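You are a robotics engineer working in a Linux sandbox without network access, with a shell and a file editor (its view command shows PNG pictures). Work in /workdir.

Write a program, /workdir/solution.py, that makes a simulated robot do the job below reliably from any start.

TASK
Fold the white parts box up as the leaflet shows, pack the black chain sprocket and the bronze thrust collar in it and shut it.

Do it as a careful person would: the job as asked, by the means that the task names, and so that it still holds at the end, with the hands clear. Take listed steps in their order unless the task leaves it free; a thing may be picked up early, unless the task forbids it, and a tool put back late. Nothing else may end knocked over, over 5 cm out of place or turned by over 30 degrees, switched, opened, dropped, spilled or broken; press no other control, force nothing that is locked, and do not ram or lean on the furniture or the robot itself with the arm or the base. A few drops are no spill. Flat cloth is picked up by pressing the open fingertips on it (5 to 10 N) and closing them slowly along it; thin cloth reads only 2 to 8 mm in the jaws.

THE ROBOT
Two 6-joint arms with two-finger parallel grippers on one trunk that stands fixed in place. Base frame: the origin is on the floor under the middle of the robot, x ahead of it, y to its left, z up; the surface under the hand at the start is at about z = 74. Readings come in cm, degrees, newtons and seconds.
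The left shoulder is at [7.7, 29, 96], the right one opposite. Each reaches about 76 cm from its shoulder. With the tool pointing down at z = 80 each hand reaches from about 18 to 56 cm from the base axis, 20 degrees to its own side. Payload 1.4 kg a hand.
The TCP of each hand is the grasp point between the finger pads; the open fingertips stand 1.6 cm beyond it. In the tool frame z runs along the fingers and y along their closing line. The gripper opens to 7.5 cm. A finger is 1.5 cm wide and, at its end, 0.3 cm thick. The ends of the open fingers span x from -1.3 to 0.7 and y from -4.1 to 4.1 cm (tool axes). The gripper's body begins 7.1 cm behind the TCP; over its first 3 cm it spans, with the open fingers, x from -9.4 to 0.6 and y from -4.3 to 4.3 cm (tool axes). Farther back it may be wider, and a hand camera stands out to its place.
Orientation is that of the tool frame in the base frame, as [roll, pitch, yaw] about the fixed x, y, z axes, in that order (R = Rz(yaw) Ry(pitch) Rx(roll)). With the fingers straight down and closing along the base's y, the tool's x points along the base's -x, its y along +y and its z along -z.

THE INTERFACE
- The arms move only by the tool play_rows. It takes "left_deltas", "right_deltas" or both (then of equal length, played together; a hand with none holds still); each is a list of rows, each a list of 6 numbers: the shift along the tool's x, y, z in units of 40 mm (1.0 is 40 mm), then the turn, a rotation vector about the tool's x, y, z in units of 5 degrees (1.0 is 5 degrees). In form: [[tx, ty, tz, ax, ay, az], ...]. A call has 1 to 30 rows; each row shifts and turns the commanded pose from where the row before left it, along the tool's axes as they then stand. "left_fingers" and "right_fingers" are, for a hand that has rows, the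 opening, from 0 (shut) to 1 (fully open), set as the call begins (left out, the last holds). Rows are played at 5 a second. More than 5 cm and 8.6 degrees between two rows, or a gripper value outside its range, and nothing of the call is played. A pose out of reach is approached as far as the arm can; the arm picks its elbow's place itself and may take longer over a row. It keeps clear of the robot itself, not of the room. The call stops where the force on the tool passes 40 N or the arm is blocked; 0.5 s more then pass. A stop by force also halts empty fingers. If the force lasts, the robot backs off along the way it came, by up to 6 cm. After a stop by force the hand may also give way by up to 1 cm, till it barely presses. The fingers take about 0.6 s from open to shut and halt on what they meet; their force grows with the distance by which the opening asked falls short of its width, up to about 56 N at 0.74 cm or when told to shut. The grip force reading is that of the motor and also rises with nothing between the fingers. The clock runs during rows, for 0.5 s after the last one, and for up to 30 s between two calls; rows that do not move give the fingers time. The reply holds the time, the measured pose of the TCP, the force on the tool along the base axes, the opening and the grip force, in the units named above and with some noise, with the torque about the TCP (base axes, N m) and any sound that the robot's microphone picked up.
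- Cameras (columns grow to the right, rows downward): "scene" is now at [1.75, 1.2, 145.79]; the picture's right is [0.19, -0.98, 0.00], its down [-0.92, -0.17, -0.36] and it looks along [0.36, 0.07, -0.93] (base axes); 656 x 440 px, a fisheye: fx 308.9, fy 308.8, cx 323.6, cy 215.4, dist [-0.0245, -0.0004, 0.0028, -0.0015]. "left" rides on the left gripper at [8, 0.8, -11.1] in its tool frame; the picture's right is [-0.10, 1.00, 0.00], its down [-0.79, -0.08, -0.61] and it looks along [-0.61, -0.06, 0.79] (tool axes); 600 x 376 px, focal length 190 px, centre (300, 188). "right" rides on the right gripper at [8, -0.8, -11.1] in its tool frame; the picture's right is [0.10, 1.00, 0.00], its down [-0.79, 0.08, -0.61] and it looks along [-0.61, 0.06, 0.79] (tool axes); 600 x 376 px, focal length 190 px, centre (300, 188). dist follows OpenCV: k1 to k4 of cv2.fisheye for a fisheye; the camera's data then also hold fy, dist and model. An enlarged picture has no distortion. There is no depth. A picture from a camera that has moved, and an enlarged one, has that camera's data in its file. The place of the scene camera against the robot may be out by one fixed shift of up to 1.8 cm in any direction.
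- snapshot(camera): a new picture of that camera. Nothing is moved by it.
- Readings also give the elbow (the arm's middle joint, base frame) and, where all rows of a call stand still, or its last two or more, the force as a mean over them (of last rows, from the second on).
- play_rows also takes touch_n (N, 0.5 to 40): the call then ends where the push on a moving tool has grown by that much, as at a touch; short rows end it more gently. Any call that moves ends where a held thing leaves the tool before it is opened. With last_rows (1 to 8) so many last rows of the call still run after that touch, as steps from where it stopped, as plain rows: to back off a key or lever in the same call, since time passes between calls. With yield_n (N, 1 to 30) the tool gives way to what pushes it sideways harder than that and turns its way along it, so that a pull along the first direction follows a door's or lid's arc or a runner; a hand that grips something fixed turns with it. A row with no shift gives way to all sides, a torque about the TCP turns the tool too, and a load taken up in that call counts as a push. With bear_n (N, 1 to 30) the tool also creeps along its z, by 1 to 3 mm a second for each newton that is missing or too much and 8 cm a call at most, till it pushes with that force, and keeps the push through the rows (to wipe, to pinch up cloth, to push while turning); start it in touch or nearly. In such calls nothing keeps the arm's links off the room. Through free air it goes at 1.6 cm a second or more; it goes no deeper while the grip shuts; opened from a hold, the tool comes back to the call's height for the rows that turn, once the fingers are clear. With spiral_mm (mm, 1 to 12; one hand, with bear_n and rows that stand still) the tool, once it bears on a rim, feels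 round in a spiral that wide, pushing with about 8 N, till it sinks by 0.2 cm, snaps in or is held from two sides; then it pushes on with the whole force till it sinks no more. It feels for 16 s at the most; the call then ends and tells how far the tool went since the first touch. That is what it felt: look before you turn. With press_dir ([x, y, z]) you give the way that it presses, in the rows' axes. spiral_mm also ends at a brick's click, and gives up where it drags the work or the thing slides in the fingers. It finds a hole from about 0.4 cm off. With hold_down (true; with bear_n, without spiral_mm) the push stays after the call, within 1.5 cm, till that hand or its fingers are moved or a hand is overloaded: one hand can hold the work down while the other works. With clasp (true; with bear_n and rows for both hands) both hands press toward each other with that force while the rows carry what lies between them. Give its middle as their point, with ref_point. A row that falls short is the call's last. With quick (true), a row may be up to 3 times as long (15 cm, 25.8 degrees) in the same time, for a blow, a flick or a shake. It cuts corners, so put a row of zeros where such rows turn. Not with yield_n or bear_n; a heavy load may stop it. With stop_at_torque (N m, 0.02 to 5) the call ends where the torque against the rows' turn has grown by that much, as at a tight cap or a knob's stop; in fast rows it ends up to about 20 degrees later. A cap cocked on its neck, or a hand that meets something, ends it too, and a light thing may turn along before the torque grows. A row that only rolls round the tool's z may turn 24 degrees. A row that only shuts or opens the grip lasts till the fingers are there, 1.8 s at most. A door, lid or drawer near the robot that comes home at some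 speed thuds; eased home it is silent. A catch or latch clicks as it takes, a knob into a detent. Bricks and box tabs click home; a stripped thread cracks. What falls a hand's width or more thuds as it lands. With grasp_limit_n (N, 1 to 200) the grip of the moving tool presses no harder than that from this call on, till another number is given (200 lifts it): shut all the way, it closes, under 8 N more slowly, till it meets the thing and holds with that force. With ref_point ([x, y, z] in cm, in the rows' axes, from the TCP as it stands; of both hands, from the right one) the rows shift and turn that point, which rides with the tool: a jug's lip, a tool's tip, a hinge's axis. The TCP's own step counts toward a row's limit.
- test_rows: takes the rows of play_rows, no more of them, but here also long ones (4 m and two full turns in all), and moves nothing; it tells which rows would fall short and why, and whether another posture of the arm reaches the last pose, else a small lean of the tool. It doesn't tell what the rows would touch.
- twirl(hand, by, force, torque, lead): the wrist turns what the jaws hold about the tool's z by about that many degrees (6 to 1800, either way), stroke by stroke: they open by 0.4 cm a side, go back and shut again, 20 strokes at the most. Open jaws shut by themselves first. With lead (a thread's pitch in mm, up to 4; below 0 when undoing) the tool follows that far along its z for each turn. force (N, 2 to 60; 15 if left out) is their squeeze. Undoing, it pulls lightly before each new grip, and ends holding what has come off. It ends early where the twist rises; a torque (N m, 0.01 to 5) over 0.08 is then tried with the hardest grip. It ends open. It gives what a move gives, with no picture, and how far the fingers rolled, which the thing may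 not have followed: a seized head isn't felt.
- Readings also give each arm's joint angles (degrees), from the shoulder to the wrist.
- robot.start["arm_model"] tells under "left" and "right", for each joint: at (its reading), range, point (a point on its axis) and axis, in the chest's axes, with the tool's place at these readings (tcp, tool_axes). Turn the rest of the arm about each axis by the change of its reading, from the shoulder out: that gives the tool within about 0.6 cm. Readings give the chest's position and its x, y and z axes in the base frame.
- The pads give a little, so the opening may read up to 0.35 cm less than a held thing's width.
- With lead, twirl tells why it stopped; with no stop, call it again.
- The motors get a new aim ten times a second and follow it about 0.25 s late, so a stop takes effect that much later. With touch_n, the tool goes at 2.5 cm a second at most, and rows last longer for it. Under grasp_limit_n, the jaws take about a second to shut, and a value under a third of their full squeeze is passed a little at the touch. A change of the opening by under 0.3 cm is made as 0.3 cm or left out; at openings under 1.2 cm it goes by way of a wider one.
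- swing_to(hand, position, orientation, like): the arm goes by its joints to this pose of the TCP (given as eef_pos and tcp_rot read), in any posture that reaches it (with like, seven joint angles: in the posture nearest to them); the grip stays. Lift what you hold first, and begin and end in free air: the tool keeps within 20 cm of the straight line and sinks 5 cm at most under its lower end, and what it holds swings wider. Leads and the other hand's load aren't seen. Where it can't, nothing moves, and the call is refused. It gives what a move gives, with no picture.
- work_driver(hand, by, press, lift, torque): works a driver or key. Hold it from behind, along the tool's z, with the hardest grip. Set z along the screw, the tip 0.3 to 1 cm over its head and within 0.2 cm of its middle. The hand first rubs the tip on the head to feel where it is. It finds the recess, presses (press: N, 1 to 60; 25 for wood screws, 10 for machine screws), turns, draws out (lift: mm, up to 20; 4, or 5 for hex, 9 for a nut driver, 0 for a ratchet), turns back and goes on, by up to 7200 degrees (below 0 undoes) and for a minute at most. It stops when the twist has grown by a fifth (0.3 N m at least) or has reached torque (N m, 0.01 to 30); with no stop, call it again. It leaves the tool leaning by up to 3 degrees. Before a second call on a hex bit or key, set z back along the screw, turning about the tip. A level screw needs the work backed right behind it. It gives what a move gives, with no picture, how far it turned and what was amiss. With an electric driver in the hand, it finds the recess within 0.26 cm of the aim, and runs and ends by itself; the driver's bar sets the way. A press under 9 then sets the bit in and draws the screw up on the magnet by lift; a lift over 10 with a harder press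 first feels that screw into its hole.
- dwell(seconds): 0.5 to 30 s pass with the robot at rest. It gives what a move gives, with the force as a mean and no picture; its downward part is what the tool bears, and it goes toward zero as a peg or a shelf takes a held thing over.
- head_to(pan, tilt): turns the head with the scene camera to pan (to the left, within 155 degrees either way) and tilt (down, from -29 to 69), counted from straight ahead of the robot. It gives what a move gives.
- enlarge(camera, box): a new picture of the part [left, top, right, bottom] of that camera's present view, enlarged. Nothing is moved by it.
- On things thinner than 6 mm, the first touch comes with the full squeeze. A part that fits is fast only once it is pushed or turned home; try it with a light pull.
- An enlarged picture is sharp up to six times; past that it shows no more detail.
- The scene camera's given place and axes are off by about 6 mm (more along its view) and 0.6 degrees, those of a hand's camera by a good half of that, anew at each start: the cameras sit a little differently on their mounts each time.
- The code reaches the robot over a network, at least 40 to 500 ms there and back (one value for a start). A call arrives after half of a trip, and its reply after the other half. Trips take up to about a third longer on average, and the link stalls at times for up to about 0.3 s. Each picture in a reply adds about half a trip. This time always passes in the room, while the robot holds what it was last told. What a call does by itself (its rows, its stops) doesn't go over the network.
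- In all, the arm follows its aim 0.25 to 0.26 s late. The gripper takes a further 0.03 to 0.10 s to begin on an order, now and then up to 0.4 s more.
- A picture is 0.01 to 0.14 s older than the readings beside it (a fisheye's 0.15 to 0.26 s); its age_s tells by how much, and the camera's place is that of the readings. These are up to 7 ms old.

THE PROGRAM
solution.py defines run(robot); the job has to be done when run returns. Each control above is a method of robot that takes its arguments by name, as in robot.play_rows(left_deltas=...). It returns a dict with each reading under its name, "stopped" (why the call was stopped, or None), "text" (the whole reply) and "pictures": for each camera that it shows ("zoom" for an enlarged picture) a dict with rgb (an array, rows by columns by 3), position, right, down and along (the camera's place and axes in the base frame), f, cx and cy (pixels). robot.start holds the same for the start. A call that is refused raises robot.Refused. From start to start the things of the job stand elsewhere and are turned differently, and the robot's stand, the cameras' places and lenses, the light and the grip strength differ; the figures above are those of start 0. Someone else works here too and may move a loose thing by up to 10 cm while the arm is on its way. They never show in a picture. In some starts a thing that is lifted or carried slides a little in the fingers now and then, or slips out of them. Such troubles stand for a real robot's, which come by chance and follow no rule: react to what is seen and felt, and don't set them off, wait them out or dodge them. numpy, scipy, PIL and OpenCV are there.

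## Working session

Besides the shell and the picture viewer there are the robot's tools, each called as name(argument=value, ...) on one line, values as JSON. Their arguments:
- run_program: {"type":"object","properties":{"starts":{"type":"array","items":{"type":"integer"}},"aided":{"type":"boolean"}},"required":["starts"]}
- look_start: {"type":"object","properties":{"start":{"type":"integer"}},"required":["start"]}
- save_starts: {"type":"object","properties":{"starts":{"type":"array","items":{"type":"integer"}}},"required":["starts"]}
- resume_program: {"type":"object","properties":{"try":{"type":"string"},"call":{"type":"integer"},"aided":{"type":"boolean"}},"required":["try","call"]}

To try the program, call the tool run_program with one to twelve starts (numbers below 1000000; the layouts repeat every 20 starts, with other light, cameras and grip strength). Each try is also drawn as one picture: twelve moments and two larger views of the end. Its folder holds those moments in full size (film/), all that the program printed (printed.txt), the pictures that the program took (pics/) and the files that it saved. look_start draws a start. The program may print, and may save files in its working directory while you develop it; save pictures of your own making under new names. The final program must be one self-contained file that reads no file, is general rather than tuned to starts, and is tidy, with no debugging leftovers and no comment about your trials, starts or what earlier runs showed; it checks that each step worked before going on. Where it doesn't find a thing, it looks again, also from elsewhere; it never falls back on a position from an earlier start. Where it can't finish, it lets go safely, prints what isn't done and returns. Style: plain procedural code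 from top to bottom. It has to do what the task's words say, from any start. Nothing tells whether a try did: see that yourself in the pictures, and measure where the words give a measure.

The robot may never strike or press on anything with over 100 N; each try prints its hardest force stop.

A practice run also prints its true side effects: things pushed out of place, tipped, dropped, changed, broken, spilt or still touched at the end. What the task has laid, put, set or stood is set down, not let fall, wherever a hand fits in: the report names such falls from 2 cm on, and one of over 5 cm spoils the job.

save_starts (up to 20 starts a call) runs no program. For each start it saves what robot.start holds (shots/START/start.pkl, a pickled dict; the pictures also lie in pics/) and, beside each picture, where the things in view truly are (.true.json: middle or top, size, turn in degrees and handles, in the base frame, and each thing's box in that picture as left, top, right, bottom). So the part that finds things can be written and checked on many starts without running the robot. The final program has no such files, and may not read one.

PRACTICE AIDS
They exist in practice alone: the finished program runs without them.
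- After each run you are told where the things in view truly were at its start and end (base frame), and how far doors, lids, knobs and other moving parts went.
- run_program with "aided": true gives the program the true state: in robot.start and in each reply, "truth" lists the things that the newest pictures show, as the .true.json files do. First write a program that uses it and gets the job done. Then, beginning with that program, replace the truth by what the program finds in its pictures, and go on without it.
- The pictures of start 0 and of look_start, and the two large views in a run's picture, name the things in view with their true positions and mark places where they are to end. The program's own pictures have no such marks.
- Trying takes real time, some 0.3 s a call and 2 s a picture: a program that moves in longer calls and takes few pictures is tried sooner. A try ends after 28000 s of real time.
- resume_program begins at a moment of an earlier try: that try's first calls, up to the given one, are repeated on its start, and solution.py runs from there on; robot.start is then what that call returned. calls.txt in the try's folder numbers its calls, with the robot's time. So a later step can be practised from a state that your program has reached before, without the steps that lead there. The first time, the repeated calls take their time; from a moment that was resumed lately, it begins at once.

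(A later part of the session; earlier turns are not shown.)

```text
truly, parts that move: white parts box left side turns from 90 (shut) to 0 (open) degrees: -0 at the start, -0 to 135.2 on the way, 89.4 at the end; white parts box left front ear turns from 90 (shut) to 0 (open) degrees: -0 at the start, -1.7 to 146.6 on the way, 89.6 at the end; white parts box front wall turns from 90 (shut) to 0 (open) degrees: -0 at the start, -0.1 to 90.6 on the way, 89.5 at the end; white parts box left back ear turns from 90 (shut) to 0 (open) degrees: 0 at the start, -1.7 to 149.5 on the way, 89.5 at the end; white parts box wall top turns from 90 (shut) to 0 (open) degrees: -0 at the start, -16 to 92.4 on the way, 90.8 at the end; white parts box back wall turns from 90 (shut) to 0 (open) degrees: -0 at the start, -4.8 to 90.5 on the way, 87.7 at the end; white parts box inner wall turns from 90 (shut) to 0 (open) degrees: -0 at the start, -0 to 138.7 on the way, 88.5 at the end; white parts box right side turns from 90 (shut) to 0 (open) degrees: -0 at the start, -0 to 135.8 on the way, 91.2 at the end
the part isn't in the fingers; trying again
the tabs haven't clicked; trying again
the tabs haven't clicked; trying again
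1508 #781 end front=90 top=91 inner=88 back=88 lid=93 flap=87 s-=89 w-=93 e-+=90 w+=93 e++=90 B[39.4, 2.9, 74.1],5,0
real 1438

start 168: the program ran to its end; ended at 1269 s after 602 calls; force stops 2, the hardest at 40 N; side effects: none; picture: runs/113_start168/film.png
truly, at the start (base frame, cm): white parts box middle [30.0, 4.0, 74.1], turned 19.0 degrees; black chain sprocket middle [55.1, -3.4, 74.8], turned -4.0 degrees; white parts box inside top [29.9, 4.1, 74.3], turned 19.0 degrees; bronze thrust collar middle [24.6, -20.1, 74.8], turned 82.0 degrees; white parts box back wall middle [26.6, 13.8, 74.1], turned to -0.0 degrees (shut 90.0, open 0.0); white parts box right side middle [39.8, 7.3, 74.1], turned to -0.0 degrees (shut 90.0, open 0.0); white parts box right back ear middle [36.5, 17.0, 74.1], turned to 0.0 degrees (shut 90.0, open 0.0); white parts box inner wall middle [35.4, -11.7, 74.1], turned to -0.0 degrees (shut 90.0, open 0.0); white parts box wall top middle [34.4, -8.8, 74.1], turned to -0.0 degrees (shut 90.0, open 0.0); white parts box left side middle [20.1, 0.6, 74.1], turned to -0.0 degrees (shut 90.0, open 0.0); white parts box front wall middle [33.4, -5.9, 74.1], turned to -0.0 degrees (shut 90.0, open 0.0); white parts box left back ear middle [16.8, 10.3, 74.1], turned to 0.0 degrees (shut 90.0, open 0.0); white parts box right front ear middle [43.1, -2.4, 74.1], turned to -0.0 degrees (shut 90.0, open 0.0); white parts box lid middle [23.4, 23.2, 74.1], turned to -0.0 degrees (shut 90.0, open 0.0); white parts box left front ear middle [23.5, -9.1, 74.1], turned to -0.0 degrees (shut 90.0, open 0.0); white parts box right lid wing middle [32.1, 26.5, 74.1], turned to 0.0 degrees (shut 90.0, open 0.0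)
truly, at the end (base frame, cm): white parts box middle [45.2, -3.5, 74.1], turned 15.0 degrees; black chain sprocket middle [42.3, -4.7, 75.1], turned 70.0 degrees; white parts box inside top [45.1, -3.3, 74.3], turned 15.0 degrees; bronze thrust collar middle [48.6, -5.3, 75.1], turned 151.0 degrees; white parts box wall top middle [47.1, -10.6, 79.7], turned to 87.0 degrees (shut 90.0, open 0.0); box leaflet middle [60.8, 28.9, 87.3], turned -82.0 degrees; white parts box front wall middle [47.2, -10.9, 76.9], turned to 89.5 degrees (shut 90.0, open 0.0); white parts box left side middle [37.8, -5.5, 76.9], turned to 89.7 degrees (shut 90.0, open 0.0); white parts box inner wall middle [47.0, -10.2, 77.0], turned to 92.2 degrees (shut 90.0, open 0.0); white parts box left lid wing middle [38.3, -4.8, 77.2], turned to 94.3 degrees (shut 90.0, open 0.0); white parts box lid flap middle [46.9, -9.8, 76.7], turned to 85.2 degrees (shut 90.0, open 0.0); white parts box left back ear middle [38.7, 2.4, 76.9], turned to 89.5 degrees (shut 90.0, open 0.0); white parts box back wall middle [43.2, 4.0, 76.9], turned to 88.0 degrees (shut 90.0, open 0.0); white parts box lid middle [45.0, -2.8, 79.3], turned to 94.6 degrees (shut 90.0, open 0.0); white parts box right back ear middle [47.9, 4.8, 76.9], turned to 89.7 degrees (shut 90.0, open 0.0)
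truly, parts that move: white parts box back wall turns from 90 (shut) to 0 (open) degrees: -0 at the start, -2.7 to 90.5 on the way, 88 at the end; white parts box right side turns from 90 (shut) to 0 (open) degrees: -0 at the start, -0 to 129.7 on the way, 89.7 at the end; white parts box right back ear turns from 90 (shut) to 0 (open) degrees: 0 at the start, 0 to 151.1 on the way, 89.7 at the end; white parts box inner wall turns from 90 (shut) to 0 (open) degrees: -0 at the start, -0 to 131.8 on the way, 92.2 at the end; white parts box wall top turns from 90 (shut) to 0 (open) degrees: -0 at the start, -1.3 to 88.7 on the way, 87 at the end; white parts box left side turns from 90 (shut) to 0 (open) degrees: -0 at the start, -0 to 132.2 on the way, 89.7 at the end; white parts box front wall turns from 90 (shut) to 0 (open) degrees: -0 at the start, -0.1 to 90.5 on the way, 89.5 at the end; white parts box left back ear turns from 90 (shut) to 0 (open) degrees: 0 at the start, 0 to 149.8 on the way, 89.5 at the end
the tabs haven't clicked; trying again
1268 #602 end front=90 top=87 inner=92 back=88 lid=95 flap=85 s-=90 w-=94 e-+=90 e++=90 B[45.2, -3.5, 74.1],15,0
real 1194

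start 143: the program ran to its end; ended at 1352 s after 648 calls; force stops 0; side effects: none; picture: runs/113_start143/film.png
truly, at the start (base frame, cm): white parts box middle [38.8, 12.5, 74.1], turned 9.0 degrees; black chain sprocket middle [24.8, -1.0, 74.8], turned -110.0 degrees; white parts box inside top [38.7, 12.7, 74.3], turned 9.0 degrees; bronze thrust collar middle [42.0, -20.7, 74.8], turned -63.0 degrees; white parts box left back ear middle [26.8, 21.0, 74.1], turned to 0.0 degrees (shut 90.0, open 0.0); white parts box left side middle [28.5, 10.8, 74.1], turned to -0.0 degrees (shut 90.0, open 0.0); white parts box back wall middle [37.0, 22.8, 74.1], turned to -0.0 degrees (shut 90.0, open 0.0); white parts box left lid wing middle [26.2, 31.4, 74.1], turned to 0.0 degrees (shut 90.0, open 0.0); white parts box lid middle [35.4, 32.6, 74.1], turned to 0.0 degrees (shut 90.0, open 0.0); white parts box left front ear middle [30.2, 0.7, 74.1], turned to -0.0 degrees (shut 90.0, open 0.0); white parts box front wall middle [40.5, 2.2, 74.1], turned to -0.0 degrees (shut 90.0, open 0.0); white parts box right back ear middle [47.3, 24.4, 74.1], turned to 0.0 degrees (shut 90.0, open 0.0); white parts box right side middle [49.0, 14.2, 74.1], turned to -0.0 degrees (shut 90.0, open 0.0); white parts box wall top middle [41.0, -0.8, 74.1], turned to -0.0 degrees (shut 90.0, open 0.0); white parts box right lid wing middle [44.5, 34.4, 74.1], turned to 0.0 degrees (shut 90.0, open 0.0); white parts box inner wall middle [41.5, -3.8, 74.1], turned to -0.0 degrees (shut 90.0, open 0.0)
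truly, at the end (base frame, cm): white parts box middle [37.6, -11.7, 74.1], turned -2.0 degrees; black chain sprocket middle [34.7, -11.4, 75.1], turned -83.0 degrees; white parts box inside top [37.6, -11.5, 74.3], turned -2.0 degrees; bronze thrust collar middle [40.8, -14.6, 75.1], turned -43.0 degrees; white parts box wall top middle [37.4, -19.0, 79.7], turned to 83.8 degrees (shut 90.0, open 0.0); white parts box front wall middle [37.3, -19.4, 76.9], turned to 89.5 degrees (shut 90.0, open 0.0); white parts box inner wall middle [37.4, -18.7, 77.0], turned to 95.5 degrees (shut 90.0, open 0.0); white parts box lid flap middle [37.4, -18.2, 76.7], turned to 85.0 degrees (shut 90.0, open 0.0); white parts box left side middle [30.0, -11.4, 76.9], turned to 89.8 degrees (shut 90.0, open 0.0); white parts box left lid wing middle [30.6, -11.0, 77.2], turned to 93.7 degrees (shut 90.0, open 0.0); white parts box lid middle [37.7, -11.0, 79.3], turned to 94.8 degrees (shut 90.0, open 0.0); white parts box right lid wing middle [44.7, -11.5, 77.2], turned to 94.9 degrees (shut 90.0, open 0.0); white parts box right side middle [45.3, -12.0, 76.9], turned to 89.7 degrees (shut 90.0, open 0.0); white parts box left back ear middle [33.2, -4.2, 76.9], turned to 89.5 degrees (shut 90.0, open 0.0); white parts box back wall middle [37.9, -3.9, 76.9], turned to 87.9 degrees (shut 90.0, open 0.0); white parts box right back ear middle [42.6, -4.5, 76.9], turned to 89.5 degrees (shut 90.0, open 0.0)
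truly, parts that move: white parts box left back ear turns from 90 (shut) to 0 (open) degrees: 0 at the start, 0 to 150 on the way, 89.5 at the end; white parts box left side turns from 90 (shut) to 0 (open) degrees: -0 at the start, -0 to 126.9 on the way, 89.8 at the end; white parts box back wall turns from 90 (shut) to 0 (open) degrees: -0 at the start, -3.2 to 90.5 on the way, 87.9 at the end; white parts box left lid wing turns from 90 (shut) to 0 (open) degrees: 0 at the start, 0 to 159.7 on the way, 93.7 at the end; white parts box lid turns from 90 (shut) to 0 (open) degrees: 0 at the start, -0.1 to 94.8 on the way, 94.8 at the end; white parts box left front ear turns from 90 (shut) to 0 (open) degrees: -0 at the start, -0 to 146.3 on the way, 89.6 at the end; white parts box front wall turns from 90 (shut) to 0 (open) degrees: -0 at the start, -0.1 to 90.5 on the way, 89.5 at the end; white parts box right back ear turns from 90 (shut) to 0 (open) degrees: 0 at the start, -1.5 to 151.1 on the way, 89.5 at the end
a part isn't where it was; trying again
the tabs haven't clicked; trying again
the tabs haven't clicked; trying again
1351 #648 end front=90 top=84 inner=96 back=88 lid=95 flap=85 s-=90 w-=94 e-+=90 s+=90 w+=95 e++=90 B[37.6, -11.7, 74.1],-2,0
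real 1243

start 146: the program ran to its end; ended at 1375 s after 592 calls; force stops 2, the hardest at 40 N; side effects: none; picture: runs/113_start146/film.png
truly, at the start (base frame, cm): white parts box middle [39.1, 4.6, 74.1], turned 0.0 degrees; black chain sprocket middle [34.1, -24.8, 74.8], turned -45.0 degrees; white parts box inside top [39.1, 4.8, 74.3], turned 0.0 degrees; bronze thrust collar middle [52.1, -18.4, 74.8], turned 160.0 degrees; white parts box left side middle [28.7, 4.6, 74.1], turned to -0.0 degrees (shut 90.0, open 0.0); white parts box left back ear middle [28.7, 14.9, 74.1], turned to 0.0 degrees (shut 90.0, open 0.0); white parts box left front ear middle [28.7, -5.6, 74.1], turned to -0.0 degrees (shut 90.0, open 0.0); white parts box back wall middle [39.1, 15.0, 74.1], turned to -0.0 degrees (shut 90.0, open 0.0); white parts box front wall middle [39.1, -5.8, 74.1], turned to -0.0 degrees (shut 90.0, open 0.0); white parts box left lid wing middle [29.9, 25.3, 74.1], turned to 0.0 degrees (shut 90.0, open 0.0); white parts box wall top middle [39.1, -8.9, 74.1], turned to -0.0 degrees (shut 90.0, open 0.0); white parts box lid middle [39.2, 24.9, 74.1], turned to 0.0 degrees (shut 90.0, open 0.0); white parts box inner wall middle [39.1, -12.0, 74.1], turned to -0.0 degrees (shut 90.0, open 0.0); white parts box right side middle [49.5, 4.6, 74.1], turned to -0.0 degrees (shut 90.0, open 0.0); white parts box right back ear middle [49.5, 14.8, 74.1], turned to 0.0 degrees (shut 90.0, open 0.0); white parts box right front ear middle [49.5, -5.7, 74.1], turned to -0.0 degrees (shut 90.0, open 0.0)
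truly, at the end (base frame, cm): white parts box middle [43.5, -2.1, 74.1], turned 10.0 degrees; black chain sprocket middle [41.0, -3.2, 75.1], turned 43.0 degrees; white parts box inside top [43.4, -1.9, 74.3], turned 10.0 degrees; bronze thrust collar middle [46.9, -4.0, 75.1], turned -115.0 degrees; white parts box wall top middle [44.8, -9.3, 79.7], turned to 88.5 degrees (shut 90.0, open 0.0); white parts box front wall middle [44.8, -9.6, 76.9], turned to 89.5 degrees (shut 90.0, open 0.0); white parts box inner wall middle [44.7, -8.9, 76.9], turned to 90.8 degrees (shut 90.0, open 0.0); white parts box left back ear middle [37.5, 4.3, 76.9], turned to 89.5 degrees (shut 90.0, open 0.0); white parts box lid flap middle [44.6, -8.5, 76.7], turned to 85.0 degrees (shut 90.0, open 0.0); white parts box back wall middle [42.1, 5.6, 76.9], turned to 87.9 degrees (shut 90.0, open 0.0); white parts box left side middle [35.9, -3.4, 76.9], turned to 89.8 degrees (shut 90.0, open 0.0); white parts box left lid wing middle [36.4, -2.9, 77.2], turned to 92.7 degrees (shut 90.0, open 0.0); white parts box right back ear middle [46.8, 6.0, 76.9], turned to 89.5 degrees (shut 90.0, open 0.0); box leaflet middle [64.4, 18.3, 87.3], turned -83.0 degrees; white parts box lid middle [43.3, -1.4, 79.3], turned to 94.8 degrees (shut 90.0, open 0.0)
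truly, parts that move: white parts box left side turns from 90 (shut) to 0 (open) degrees: -0 at the start, -0 to 129.4 on the way, 89.8 at the end; white parts box left back ear turns from 90 (shut) to 0 (open) degrees: 0 at the start, 0 to 150.7 on the way, 89.5 at the end; white parts box left front ear turns from 90 (shut) to 0 (open) degrees: -0 at the start, -0 to 145.8 on the way, 89.6 at the end; white parts box back wall turns from 90 (shut) to 0 (open) degrees: -0 at the start, -2.4 to 90.5 on the way, 87.9 at the end; white parts box front wall turns from 90 (shut) to 0 (open) degrees: -0 at the start, -0.3 to 90.5 on the way, 89.5 at the end; white parts box left lid wing turns from 90 (shut) to 0 (open) degrees: 0 at the start, 0 to 157.7 on the way, 92.7 at the end; white parts box wall top turns from 90 (shut) to 0 (open) degrees: -0 at the start, -0.3 to 89.7 on the way, 88.5 at the end; white parts box lid turns from 90 (shut) to 0 (open) degrees: 0 at the start, -0.3 to 94.8 on the way, 94.8 at the end
1374 #592 end front=90 top=88 inner=91 back=88 lid=95 flap=85 s-=90 w-=93 e-+=90 e++=90 B[43.5, -2.1, 74.1],10,0
real 1258

start 147: the program ran to its end; ended at 1329 s after 660 calls; force stops 0; side effects: none; picture: runs/113_start147/film.png
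truly, at the start (base frame, cm): white parts box middle [43.4, 20.4, 74.1], turned 14.0 degrees; black chain sprocket middle [38.4, -17.7, 74.8], turned -134.0 degrees; white parts box inside top [43.4, 20.6, 74.3], turned 14.0 degrees; bronze thrust collar middle [50.3, -17.9, 74.8], turned -113.0 degrees; white parts box lid flap middle [36.4, 49.4, 74.1], turned to 0.0 degrees (shut 90.0, open 0.0); white parts box lid middle [38.6, 40.2, 74.1], turned to 0.0 degrees (shut 90.0, open 0.0); white parts box left lid wing middle [29.5, 38.3, 74.1], turned to 0.0 degrees (shut 90.0, open 0.0); white parts box right lid wing middle [47.6, 42.7, 74.1], turned to 0.0 degrees (shut 90.0, open 0.0); white parts box back wall middle [40.9, 30.6, 74.1], turned to -0.0 degrees (shut 90.0, open 0.0); white parts box left back ear middle [30.9, 28.0, 74.1], turned to 0.0 degrees (shut 90.0, open 0.0); white parts box right back ear middle [51.1, 32.9, 74.1], turned to 0.0 degrees (shut 90.0, open 0.0); white parts box left side middle [33.3, 18.0, 74.1], turned to -0.0 degrees (shut 90.0, open 0.0); white parts box right side middle [53.5, 22.9, 74.1], turned to -0.0 degrees (shut 90.0, open 0.0)
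truly, at the end (base frame, cm): white parts box middle [37.1, -8.8, 74.1], turned -1.0 degrees; black chain sprocket middle [34.3, -9.4, 75.1], turned -65.0 degrees; white parts box inside top [37.1, -8.7, 74.3], turned -1.0 degrees; bronze thrust collar middle [40.0, -11.7, 75.1], turned -83.0 degrees; white parts box wall top middle [36.9, -16.2, 79.7], turned to 80.1 degrees (shut 90.0, open 0.0); white parts box front wall middle [36.9, -16.5, 76.9], turned to 89.6 degrees (shut 90.0, open 0.0); white parts box inner wall middle [36.9, -15.8, 77.0], turned to 99.1 degrees (shut 90.0, open 0.0); white parts box lid flap middle [36.9, -15.3, 76.7], turned to 85.2 degrees (shut 90.0, open 0.0); white parts box left side middle [29.5, -8.6, 76.9], turned to 89.7 degrees (shut 90.0, open 0.0); white parts box left lid wing middle [30.1, -8.2, 77.2], turned to 93.6 degrees (shut 90.0, open 0.0); white parts box lid middle [37.1, -8.1, 79.3], turned to 94.6 degrees (shut 90.0, open 0.0); white parts box right lid wing middle [44.2, -8.5, 77.2], turned to 93.4 degrees (shut 90.0, open 0.0); white parts box right side middle [44.7, -9.0, 76.9], turned to 90.5 degrees (shut 90.0, open 0.0); white parts box left back ear middle [32.6, -1.4, 76.9], turned to 89.5 degrees (shut 90.0, open 0.0); white parts box back wall middle [37.3, -1.1, 76.9], turned to 87.9 degrees (shut 90.0, open 0.0); white parts box right back ear middle [42.0, -1.6, 76.9], turned to 89.5 degrees (shut 90.0, open 0.0)
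truly, parts that move: white parts box lid flap turns from 90 (shut) to 0 (open) degrees: 0 at the start, -26.5 to 108.1 on the way, 85.2 at the end; white parts box lid turns from 90 (shut) to 0 (open) degrees: 0 at the start, -0.3 to 94.6 on the way, 94.6 at the end; white parts box left lid wing turns from 90 (shut) to 0 (open) degrees: 0 at the start, 0 to 159.9 on the way, 93.6 at the end; white parts box right lid wing turns from 90 (shut) to 0 (open) degrees: 0 at the start, 0 to 159.1 on the way, 93.4 at the end; white parts box back wall turns from 90 (shut) to 0 (open) degrees: -0 at the start, -3.4 to 90.5 on the way, 87.9 at the end; white parts box left back ear turns from 90 (shut) to 0 (open) degrees: 0 at the start, 0 to 150.4 on the way, 89.5 at the end; white parts box right back ear turns from 90 (shut) to 0 (open) degrees: 0 at the start, 0 to 146.9 on the way, 89.5 at the end; white parts box left side turns from 90 (shut) to 0 (open) degrees: -0 at the start, -0 to 132.6 on the way, 89.7 at the end
the tabs haven't clicked; trying again
the tabs haven't clicked; trying again
1329 #660 end front=90 top=80 inner=99 back=88 lid=95 flap=85 s-=90 w-=94 e-+=90 s+=90 w+=93 e++=90 B[37.1, -8.8, 74.1],-1,0
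real 1288

start 151: the program ran to its end; ended at 1148 s after 562 calls; force stops 1, the hardest at 40 N; side effects: none; picture: runs/113_start151/film.png
truly, at the start (base frame, cm): white parts box middle [28.4, 18.3, 74.1], turned -17.0 degrees; black chain sprocket middle [36.8, -6.3, 74.8], turned 120.0 degrees; white parts box inside top [28.4, 18.4, 74.3], turned -17.0 degrees; bronze thrust collar middle [27.3, -12.2, 74.8], turned -147.0 degrees; white parts box right side middle [38.3, 15.2, 74.1], turned to -0.0 degrees (shut 90.0, open 0.0); white parts box right back ear middle [41.4, 25.0, 74.1], turned to 0.0 degrees (shut 90.0, open 0.0); white parts box back wall middle [31.5, 28.2, 74.1], turned to -0.0 degrees (shut 90.0, open 0.0); white parts box right front ear middle [35.2, 5.4, 74.1], turned to -0.0 degrees (shut 90.0, open 0.0); white parts box front wall middle [25.3, 8.3, 74.1], turned to -0.0 degrees (shut 90.0, open 0.0); white parts box left side middle [18.4, 21.4, 74.1], turned to -0.0 degrees (shut 90.0, open 0.0); white parts box wall top middle [24.3, 5.4, 74.1], turned to -0.0 degrees (shut 90.0, open 0.0); white parts box left back ear middle [21.5, 31.2, 74.1], turned to 0.0 degrees (shut 90.0, open 0.0); white parts box right lid wing middle [43.4, 35.2, 74.1], turned to 0.0 degrees (shut 90.0, open 0.0); white parts box lid middle [34.4, 37.7, 74.1], turned to 0.0 degrees (shut 90.0, open 0.0); white parts box inner wall middle [23.4, 2.5, 74.1], turned to -0.0 degrees (shut 90.0, open 0.0); white parts box left lid wing middle [25.7, 40.8, 74.1], turned to 0.0 degrees (shut 90.0, open 0.0)
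truly, at the end (base frame, cm): white parts box middle [40.5, -4.6, 74.1], turned 4.0 degrees; black chain sprocket middle [38.0, -5.6, 75.1], turned 175.0 degrees; white parts box inside top [40.5, -4.4, 74.3], turned 4.0 degrees; bronze thrust collar middle [43.8, -6.9, 75.1], turned -92.0 degrees; white parts box wall top middle [41.0, -11.9, 79.7], turned to 87.3 degrees (shut 90.0, open 0.0); white parts box front wall middle [41.0, -12.2, 76.9], turned to 89.5 degrees (shut 90.0, open 0.0); white parts box inner wall middle [41.0, -11.5, 77.0], turned to 91.9 degrees (shut 90.0, open 0.0); white parts box lid flap middle [41.0, -11.1, 77.1], turned to 86.7 degrees (shut 90.0, open 0.0); white parts box left side middle [32.9, -5.1, 76.9], turned to 89.4 degrees (shut 90.0, open 0.0); white parts box left lid wing middle [33.5, -4.6, 77.4], turned to 93.8 degrees (shut 90.0, open 0.0); white parts box lid middle [40.5, -3.9, 79.5], turned to 93.1 degrees (shut 90.0, open 0.0); white parts box left back ear middle [35.3, 2.5, 76.9], turned to 89.5 degrees (shut 90.0, open 0.0); white parts box back wall middle [40.0, 3.2, 76.9], turned to 87.8 degrees (shut 90.0, open 0.0); white parts box right back ear middle [44.8, 3.1, 76.9], turned to 89.5 degrees (shut 90.0, open 0.0); box leaflet middle [68.3, 30.9, 87.3], turned -92.0 degrees; white parts box right lid wing middle [47.6, -3.7, 77.4], turned to 94.0 degrees (shut 90.0, open 0.0)
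truly, parts that move: white parts box right side turns from 90 (shut) to 0 (open) degrees: -0 at the start, -0 to 135.6 on the way, 89.4 at the end; white parts box right back ear turns from 90 (shut) to 0 (open) degrees: 0 at the start, -2.2 to 150.3 on the way, 89.5 at the end; white parts box back wall turns from 90 (shut) to 0 (open) degrees: -0 at the start, -3.4 to 90.5 on the way, 87.8 at the end; white parts box right front ear turns from 90 (shut) to 0 (open) degrees: -0 at the start, -2.3 to 143.2 on the way, 89.6 at the end; white parts box front wall turns from 90 (shut) to 0 (open) degrees: -0 at the start, -0.2 to 90.5 on the way, 89.5 at the end; white parts box left side turns from 90 (shut) to 0 (open) degrees: -0 at the start, -0 to 128 on the way, 89.4 at the end; white parts box wall top turns from 90 (shut) to 0 (open) degrees: -0 at the start, -0.3 to 87.5 on the way, 87.3 at the end; white parts box left back ear turns from 90 (shut) to 0 (open) degrees: 0 at the start, 0 to 149.8 on the way, 89.5 at the end
the left hand stopped short: stopped in row 2 (left hand): the force on the tool passed its limit at 40 N (the readings are from after the stop); the commanded pose is now the measured one; trying again
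1148 #562 end front=90 top=87 inner=92 back=88 lid=93 flap=87 s-=89 w-=94 e-+=90 w+=94 e++=90 B[40.5, -4.6, 74.1],4,0
real 1069

start 153: the program ran to its end; ended at 1283 s after 582 calls; force stops 2, the hardest at 40 N; side effects: none; picture: runs/113_start153/film.png
truly, at the start (base frame, cm): white parts box middle [39.6, 19.6, 74.1], turned -4.0 degrees; black chain sprocket middle [48.2, -5.5, 74.8], turned -56.0 degrees; white parts box inside top [39.7, 19.8, 74.3], turned -4.0 degrees; bronze thrust collar middle [44.9, -15.3, 74.8], turned 146.0 degrees; white parts box inner wall middle [38.5, 3.1, 74.1], turned to -0.0 degrees (shut 90.0, open 0.0); white parts box left side middle [29.3, 20.3, 74.1], turned to -0.0 degrees (shut 90.0, open 0.0); white parts box left back ear middle [30.0, 30.6, 74.1], turned to 0.0 degrees (shut 90.0, open 0.0); white parts box wall top middle [38.7, 6.1, 74.1], turned to -0.0 degrees (shut 90.0, open 0.0); white parts box back wall middle [40.4, 30.0, 74.1], turned to -0.0 degrees (shut 90.0, open 0.0); white parts box front wall middle [38.9, 9.2, 74.1], turned to -0.0 degrees (shut 90.0, open 0.0); white parts box left front ear middle [28.6, 10.1, 74.1], turned to -0.0 degrees (shut 90.0, open 0.0); white parts box left lid wing middle [31.8, 40.8, 74.1], turned to 0.0 degrees (shut 90.0, open 0.0); white parts box lid middle [41.1, 39.9, 74.1], turned to 0.0 degrees (shut 90.0, open 0.0); white parts box right side middle [50.0, 18.9, 74.1], turned to -0.0 degrees (shut 90.0, open 0.0); white parts box right back ear middle [50.7, 29.1, 74.1], turned to 0.0 degrees (shut 90.0, open 0.0); white parts box right front ear middle [49.3, 8.6, 74.1], turned to -0.0 degrees (shut 90.0, open 0.0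)
truly, at the end (base frame, cm): white parts box middle [37.6, -10.2, 74.1], turned 1.0 degrees; black chain sprocket middle [34.9, -10.9, 75.1], turned 7.0 degrees; white parts box inside top [37.6, -10.0, 74.3], turned 1.0 degrees; bronze thrust collar middle [40.9, -13.0, 75.1], turned 170.0 degrees; white parts box wall top middle [37.7, -17.5, 79.7], turned to 83.9 degrees (shut 90.0, open 0.0); white parts box front wall middle [37.8, -17.8, 76.9], turned to 89.5 degrees (shut 90.0, open 0.0); white parts box inner wall middle [37.7, -17.1, 77.0], turned to 95.3 degrees (shut 90.0, open 0.0); white parts box lid flap middle [37.7, -16.7, 76.9], turned to 86.0 degrees (shut 90.0, open 0.0); white parts box left side middle [29.9, -10.4, 76.9], turned to 90.2 degrees (shut 90.0, open 0.0); white parts box left lid wing middle [30.5, -9.9, 77.3], turned to 93.6 degrees (shut 90.0, open 0.0); white parts box lid middle [37.5, -9.5, 79.4], turned to 93.9 degrees (shut 90.0, open 0.0); white parts box right lid wing middle [44.6, -9.5, 77.3], turned to 93.6 degrees (shut 90.0, open 0.0); white parts box right side middle [45.2, -10.0, 76.9], turned to 89.5 degrees (shut 90.0, open 0.0); white parts box left back ear middle [32.7, -2.9, 76.9], turned to 89.5 degrees (shut 90.0, open 0.0); white parts box back wall middle [37.4, -2.4, 76.9], turned to 87.8 degrees (shut 90.0, open 0.0); white parts box right back ear middle [42.1, -2.7, 76.9], turned to 89.5 degrees (shut 90.0, open 0.0)
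truly, parts that move: white parts box inner wall turns from 90 (shut) to 0 (open) degrees: -0 at the start, -0 to 130.8 on the way, 95.3 at the end; white parts box left side turns from 90 (shut) to 0 (open) degrees: -0 at the start, -0 to 128.1 on the way, 90.2 at the end; white parts box left back ear turns from 90 (shut) to 0 (open) degrees: 0 at the start, 0 to 150.4 on the way, 89.5 at the end; white parts box wall top turns from 90 (shut) to 0 (open) degrees: -0 at the start, -0.3 to 85.3 on the way, 83.9 at the end; white parts box back wall turns from 90 (shut) to 0 (open) degrees: -0 at the start, -3.3 to 90.5 on the way, 87.8 at the end; white parts box front wall turns from 90 (shut) to 0 (open) degrees: -0 at the start, -0.1 to 90.5 on the way, 89.5 at the end; white parts box left front ear turns from 90 (shut) to 0 (open) degrees: -0 at the start, -0 to 146.4 on the way, 89.6 at the end; white parts box left lid wing turns from 90 (shut) to 0 (open) degrees: 0 at the start, 0 to 159.3 on the way, 93.6 at the end
1282 #582 end front=90 top=84 inner=95 back=88 lid=94 flap=86 s-=90 w-=94 e-+=90 s+=90 w+=94 e++=90 B[37.6, -10.2, 74.1],1,0
real 1166

start 155: the program ran to its end; ended at 1345 s after 665 calls; force stops 1, the hardest at 40 N; side effects: none; picture: runs/113_start155/film.png
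truly, at the start (base frame, cm): white parts box middle [31.9, 14.1, 74.1], turned 25.0 degrees; black chain sprocket middle [29.8, -11.8, 74.8], turned -180.0 degrees; white parts box inside top [31.8, 14.2, 74.3], turned 25.0 degrees; bronze thrust collar middle [47.4, -9.5, 74.8], turned 122.0 degrees; white parts box right side middle [41.4, 18.4, 74.1], turned to -0.0 degrees (shut 90.0, open 0.0); white parts box back wall middle [27.5, 23.5, 74.1], turned to -0.0 degrees (shut 90.0, open 0.0); white parts box right back ear middle [37.1, 27.7, 74.1], turned to 0.0 degrees (shut 90.0, open 0.0); white parts box front wall middle [36.2, 4.6, 74.1], turned to -0.0 degrees (shut 90.0, open 0.0); white parts box right front ear middle [45.6, 9.1, 74.1], turned to -0.0 degrees (shut 90.0, open 0.0); white parts box left side middle [22.4, 9.7, 74.1], turned to -0.0 degrees (shut 90.0, open 0.0); white parts box left back ear middle [18.2, 19.1, 74.1], turned to 0.0 degrees (shut 90.0, open 0.0); white parts box wall top middle [37.5, 1.8, 74.1], turned to -0.0 degrees (shut 90.0, open 0.0); white parts box lid middle [23.4, 32.5, 74.1], turned to -0.0 degrees (shut 90.0, open 0.0); white parts box right lid wing middle [31.7, 36.7, 74.1], turned to 0.0 degrees (shut 90.0, open 0.0); white parts box inner wall middle [38.8, -1.0, 74.1], turned to -0.0 degrees (shut 90.0, open 0.0); white parts box left front ear middle [26.7, 0.4, 74.1], turned to -0.0 degrees (shut 90.0, open 0.0)
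truly, at the end (base frame, cm): white parts box middle [44.3, -2.8, 74.1], turned 16.0 degrees; black chain sprocket middle [41.8, -4.3, 75.1], turned -112.0 degrees; white parts box inside top [44.3, -2.6, 74.3], turned 16.0 degrees; bronze thrust collar middle [48.4, -5.4, 75.1], turned -163.0 degrees; white parts box wall top middle [46.4, -9.9, 79.7], turned to 86.1 degrees (shut 90.0, open 0.0); white parts box front wall middle [46.5, -10.2, 76.9], turned to 89.5 degrees (shut 90.0, open 0.0); white parts box left side middle [36.9, -4.9, 76.9], turned to 89.3 degrees (shut 90.0, open 0.0); white parts box inner wall middle [46.3, -9.5, 77.0], turned to 93.2 degrees (shut 90.0, open 0.0); white parts box lid flap middle [46.1, -9.1, 77.3], turned to 87.3 degrees (shut 90.0, open 0.0); white parts box left lid wing middle [37.4, -4.4, 77.5], turned to 93.4 degrees (shut 90.0, open 0.0); white parts box left back ear middle [37.7, 2.9, 76.9], turned to 89.5 degrees (shut 90.0, open 0.0); white parts box back wall middle [42.2, 4.7, 76.9], turned to 87.7 degrees (shut 90.0, open 0.0); white parts box right back ear middle [46.8, 5.6, 76.9], turned to 89.5 degrees (shut 90.0, open 0.0); white parts box lid middle [44.1, -2.1, 79.6], turned to 92.5 degrees (shut 90.0, open 0.0); box leaflet middle [66.4, 21.4, 87.3], turned -82.0 degrees
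truly, parts that move: white parts box right side turns from 90 (shut) to 0 (open) degrees: -0 at the start, -0 to 134.8 on the way, 89.3 at the end; white parts box back wall turns from 90 (shut) to 0 (open) degrees: -0 at the start, -3.2 to 90.5 on the way, 87.7 at the end; white parts box right back ear turns from 90 (shut) to 0 (open) degrees: 0 at the start, -1 to 146.6 on the way, 89.5 at the end; white parts box front wall turns from 90 (shut) to 0 (open) degrees: -0 at the start, -0.2 to 90.5 on the way, 89.5 at the end; white parts box right front ear turns from 90 (shut) to 0 (open) degrees: -0 at the start, -1 to 147.6 on the way, 89.6 at the end; white parts box left side turns from 90 (shut) to 0 (open) degrees: -0 at the start, -0 to 131.5 on the way, 89.3 at the end; white parts box left back ear turns from 90 (shut) to 0 (open) degrees: 0 at the start, 0 to 150.9 on the way, 89.5 at the end; white parts box wall top turns from 90 (shut) to 0 (open) degrees: -0 at the start, -4.9 to 87.2 on the way, 86.1 at the end
the tabs haven't clicked; trying again
a part isn't where it was; trying again
1345 #665 end front=90 top=86 inner=93 back=88 lid=92 flap=87 s-=89 w-=93 e-+=90 e++=90 B[44.3, -2.8, 74.1],16,0
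real 1250

start 156: the program ran to its end; ended at 1313 s after 614 calls; force stops 1, the hardest at 40 N; side effects: none; picture: runs/113_start156/film.png
truly, at the start (base frame, cm): white parts box middle [41.6, 17.3, 74.1], turned 23.0 degrees; black chain sprocket middle [39.6, -10.8, 74.8], turned 36.0 degrees; white parts box inside top [41.5, 17.4, 74.3], turned 23.0 degrees; bronze thrust collar middle [55.8, -18.2, 74.8], turned 134.0 degrees; white parts box left side middle [32.0, 13.2, 74.1], turned to -0.0 degrees (shut 90.0, open 0.0); white parts box back wall middle [37.5, 26.9, 74.1], turned to -0.0 degrees (shut 90.0, open 0.0); white parts box left back ear middle [28.0, 22.6, 74.1], turned to 0.0 degrees (shut 90.0, open 0.0); white parts box front wall middle [45.7, 7.7, 74.1], turned to -0.0 degrees (shut 90.0, open 0.0); white parts box left front ear middle [36.0, 3.7, 74.1], turned to -0.0 degrees (shut 90.0, open 0.0); white parts box right side middle [51.2, 21.3, 74.1], turned to -0.0 degrees (shut 90.0, open 0.0); white parts box wall top middle [46.9, 4.8, 74.1], turned to -0.0 degrees (shut 90.0, open 0.0); white parts box right back ear middle [47.1, 30.8, 74.1], turned to 0.0 degrees (shut 90.0, open 0.0); white parts box inner wall middle [48.1, 2.0, 74.1], turned to -0.0 degrees (shut 90.0, open 0.0); white parts box lid middle [33.6, 36.0, 74.1], turned to 0.0 degrees (shut 90.0, open 0.0); white parts box left lid wing middle [24.9, 32.6, 74.1], turned to 0.0 degrees (shut 90.0, open 0.0); white parts box right front ear middle [55.2, 11.9, 74.1], turned to -0.0 degrees (shut 90.0, open 0.0)
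truly, at the end (base frame, cm): white parts box middle [41.1, -10.1, 74.2], turned -7.0 degrees; black chain sprocket middle [35.1, -32.7, 74.8], turned 0.0 degrees; white parts box inside top [41.1, -9.9, 74.3], turned -7.0 degrees; bronze thrust collar middle [51.5, -31.5, 74.8], turned 119.0 degrees; white parts box inner wall middle [39.7, -21.1, 80.8], turned to 57.5 degrees (shut 90.0, open 0.0); white parts box left front ear middle [34.7, -16.9, 77.5], turned to 85.5 degrees (shut 90.0, open 0.0); white parts box front wall middle [39.9, -19.8, 76.0], turned to 40.6 degrees (shut 90.0, open 0.0); white parts box right front ear middle [45.5, -18.3, 77.5], turned to 85.3 degrees (shut 90.0, open 0.0); white parts box lid flap middle [45.0, 19.4, 74.2], turned to 0.1 degrees (shut 90.0, open 0.0); white parts box left lid wing middle [34.6, 11.6, 74.2], turned to 0.1 degrees (shut 90.0, open 0.0); white parts box left side middle [32.8, -9.0, 76.8], turned to 75.5 degrees (shut 90.0, open 0.0); white parts box lid middle [43.7, 10.1, 74.1], turned to 0.1 degrees (shut 90.0, open 0.0); white parts box right side middle [49.3, -11.1, 76.9], turned to 77.7 degrees (shut 90.0, open 0.0); white parts box left back ear middle [36.6, -1.2, 77.5], turned to 71.7 degrees (shut 90.0, open 0.0)
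truly, parts that move: white parts box left side turns from 90 (shut) to 0 (open) degrees: -0 at the start, -0 to 127.7 on the way, 75.5 at the end; white parts box back wall turns from 90 (shut) to 0 (open) degrees: -0 at the start, -1.4 to 3.8 on the way, -0.1 at the end; white parts box left back ear turns from 90 (shut) to 0 (open) degrees: 0 at the start, 0 to 150.2 on the way, 71.7 at the end; white parts box front wall turns from 90 (shut) to 0 (open) degrees: -0 at the start, -0.2 to 90.5 on the way, 40.6 at the end; white parts box left front ear turns from 90 (shut) to 0 (open) degrees: -0 at the start, -0 to 146.9 on the way, 85.5 at the end; white parts box right side turns from 90 (shut) to 0 (open) degrees: -0 at the start, -0 to 132.2 on the way, 77.7 at the end; white parts box wall top turns from 90 (shut) to 0 (open) degrees: -0 at the start, -0.3 to 47.8 on the way, 16 at the end; white parts box right back ear turns from 90 (shut) to 0 (open) degrees: 0 at the start, 0 to 147 on the way, 70.2 at the end
the tabs haven't clicked; trying again
the tabs haven't clicked; trying again
the tabs haven't clicked; trying again
the tabs haven't clicked; trying again
the box isn't seen; trying again
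FAILED the box isn't seen
1312 #614 end front=41 inner=58 s-=76 e--=86 e-+=72 s+=78 e+-=85 B[41.1, -10.1, 74.2],-7,0
real 1324

start 160: the program ran to its end; ended at 1322 s after 676 calls; force stops 3, the hardest at 40 N; side effects: none; picture: runs/113_start160/film.png
truly, at the start (base frame, cm): white parts box middle [39.0, 14.9, 74.1], turned 6.0 degrees; black chain sprocket middle [40.5, -20.7, 74.8], turned -58.0 degrees; white parts box inside top [39.0, 15.1, 74.3], turned 6.0 degrees; bronze thrust collar middle [61.5, -8.5, 74.8], turned -108.0 degrees; white parts box left side middle [28.7, 13.7, 74.1], turned to -0.0 degrees (shut 90.0, open 0.0); white parts box left back ear middle [27.6, 23.9, 74.1], turned to 0.0 degrees (shut 90.0, open 0.0); white parts box left front ear middle [29.8, 3.6, 74.1], turned to -0.0 degrees (shut 90.0, open 0.0); white parts box back wall middle [37.9, 25.3, 74.1], turned to -0.0 degrees (shut 90.0, open 0.0); white parts box front wall middle [40.2, 4.5, 74.1], turned to -0.0 degrees (shut 90.0, open 0.0); white parts box wall top middle [40.5, 1.5, 74.1], turned to -0.0 degrees (shut 90.0, open 0.0); white parts box left lid wing middle [27.5, 34.4, 74.1], turned to 0.0 degrees (shut 90.0, open 0.0); white parts box right side middle [49.4, 16.1, 74.1], turned to -0.0 degrees (shut 90.0, open 0.0); white parts box inner wall middle [40.9, -1.6, 74.1], turned to -0.0 degrees (shut 90.0, open 0.0); white parts box lid middle [36.8, 35.1, 74.1], turned to 0.0 degrees (shut 90.0, open 0.0); white parts box right back ear middle [48.2, 26.3, 74.1], turned to 0.0 degrees (shut 90.0, open 0.0); white parts box right front ear middle [50.5, 5.9, 74.1], turned to -0.0 degrees (shut 90.0, open 0.0)
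truly, at the end (base frame, cm): white parts box middle [39.5, -8.9, 74.1], turned 2.0 degrees; black chain sprocket middle [36.7, -9.3, 75.1], turned -53.0 degrees; white parts box inside top [39.5, -8.7, 74.3], turned 2.0 degrees; bronze thrust collar middle [42.7, -11.6, 75.1], turned -35.0 degrees; white parts box wall top middle [39.8, -16.2, 79.7], turned to 90.2 degrees (shut 90.0, open 0.0); white parts box front wall middle [39.8, -16.5, 76.9], turned to 89.5 degrees (shut 90.0, open 0.0); white parts box inner wall middle [39.8, -15.8, 76.9], turned to 89.1 degrees (shut 90.0, open 0.0); white parts box lid flap middle [39.8, -15.4, 76.7], turned to 85.0 degrees (shut 90.0, open 0.0); white parts box left side middle [31.9, -9.2, 76.9], turned to 89.9 degrees (shut 90.0, open 0.0); white parts box left lid wing middle [32.4, -8.7, 77.2], turned to 93.6 degrees (shut 90.0, open 0.0); white parts box lid middle [39.5, -8.2, 79.3], turned to 94.8 degrees (shut 90.0, open 0.0); white parts box right lid wing middle [46.6, -8.1, 77.2], turned to 93.5 degrees (shut 90.0, open 0.0); white parts box right side middle [47.2, -8.5, 76.9], turned to 90.3 degrees (shut 90.0, open 0.0); white parts box left back ear middle [34.5, -1.7, 76.9], turned to 89.5 degrees (shut 90.0, open 0.0); white parts box back wall middle [39.2, -1.1, 76.9], turned to 87.9 degrees (shut 90.0, open 0.0)
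truly, parts that move: white parts box left side turns from 90 (shut) to 0 (open) degrees: -0 at the start, -0 to 133.8 on the way, 89.9 at the end; white parts box left back ear turns from 90 (shut) to 0 (open) degrees: 0 at the start, 0 to 149.8 on the way, 89.5 at the end; white parts box left front ear turns from 90 (shut) to 0 (open) degrees: -0 at the start, -0 to 146.2 on the way, 89.6 at the end; white parts box back wall turns from 90 (shut) to 0 (open) degrees: -0 at the start, -2.1 to 90.5 on the way, 87.9 at the end; white parts box front wall turns from 90 (shut) to 0 (open) degrees: -0 at the start, -0.2 to 90.5 on the way, 89.5 at the end; white parts box wall top turns from 90 (shut) to 0 (open) degrees: -0 at the start, -0.4 to 91.7 on the way, 90.2 at the end; white parts box left lid wing turns from 90 (shut) to 0 (open) degrees: 0 at the start, 0 to 159.3 on the way, 93.6 at the end; white parts box right side turns from 90 (shut) to 0 (open) degrees: -0 at the start, -0 to 129.5 on the way, 90.3 at the end
the right hand stopped short: stopped in row 4 (right hand): the held thing left the tool; the commanded pose is now the measured one; trying again
a part isn't where it was; trying again
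the part isn't in the fingers; trying again
1321 #676 end front=90 top=90 inner=89 back=88 lid=95 flap=85 s-=90 w-=94 e-+=90 s+=90 w+=94 B[39.5, -8.9, 74.1],2,0
real 1214
```

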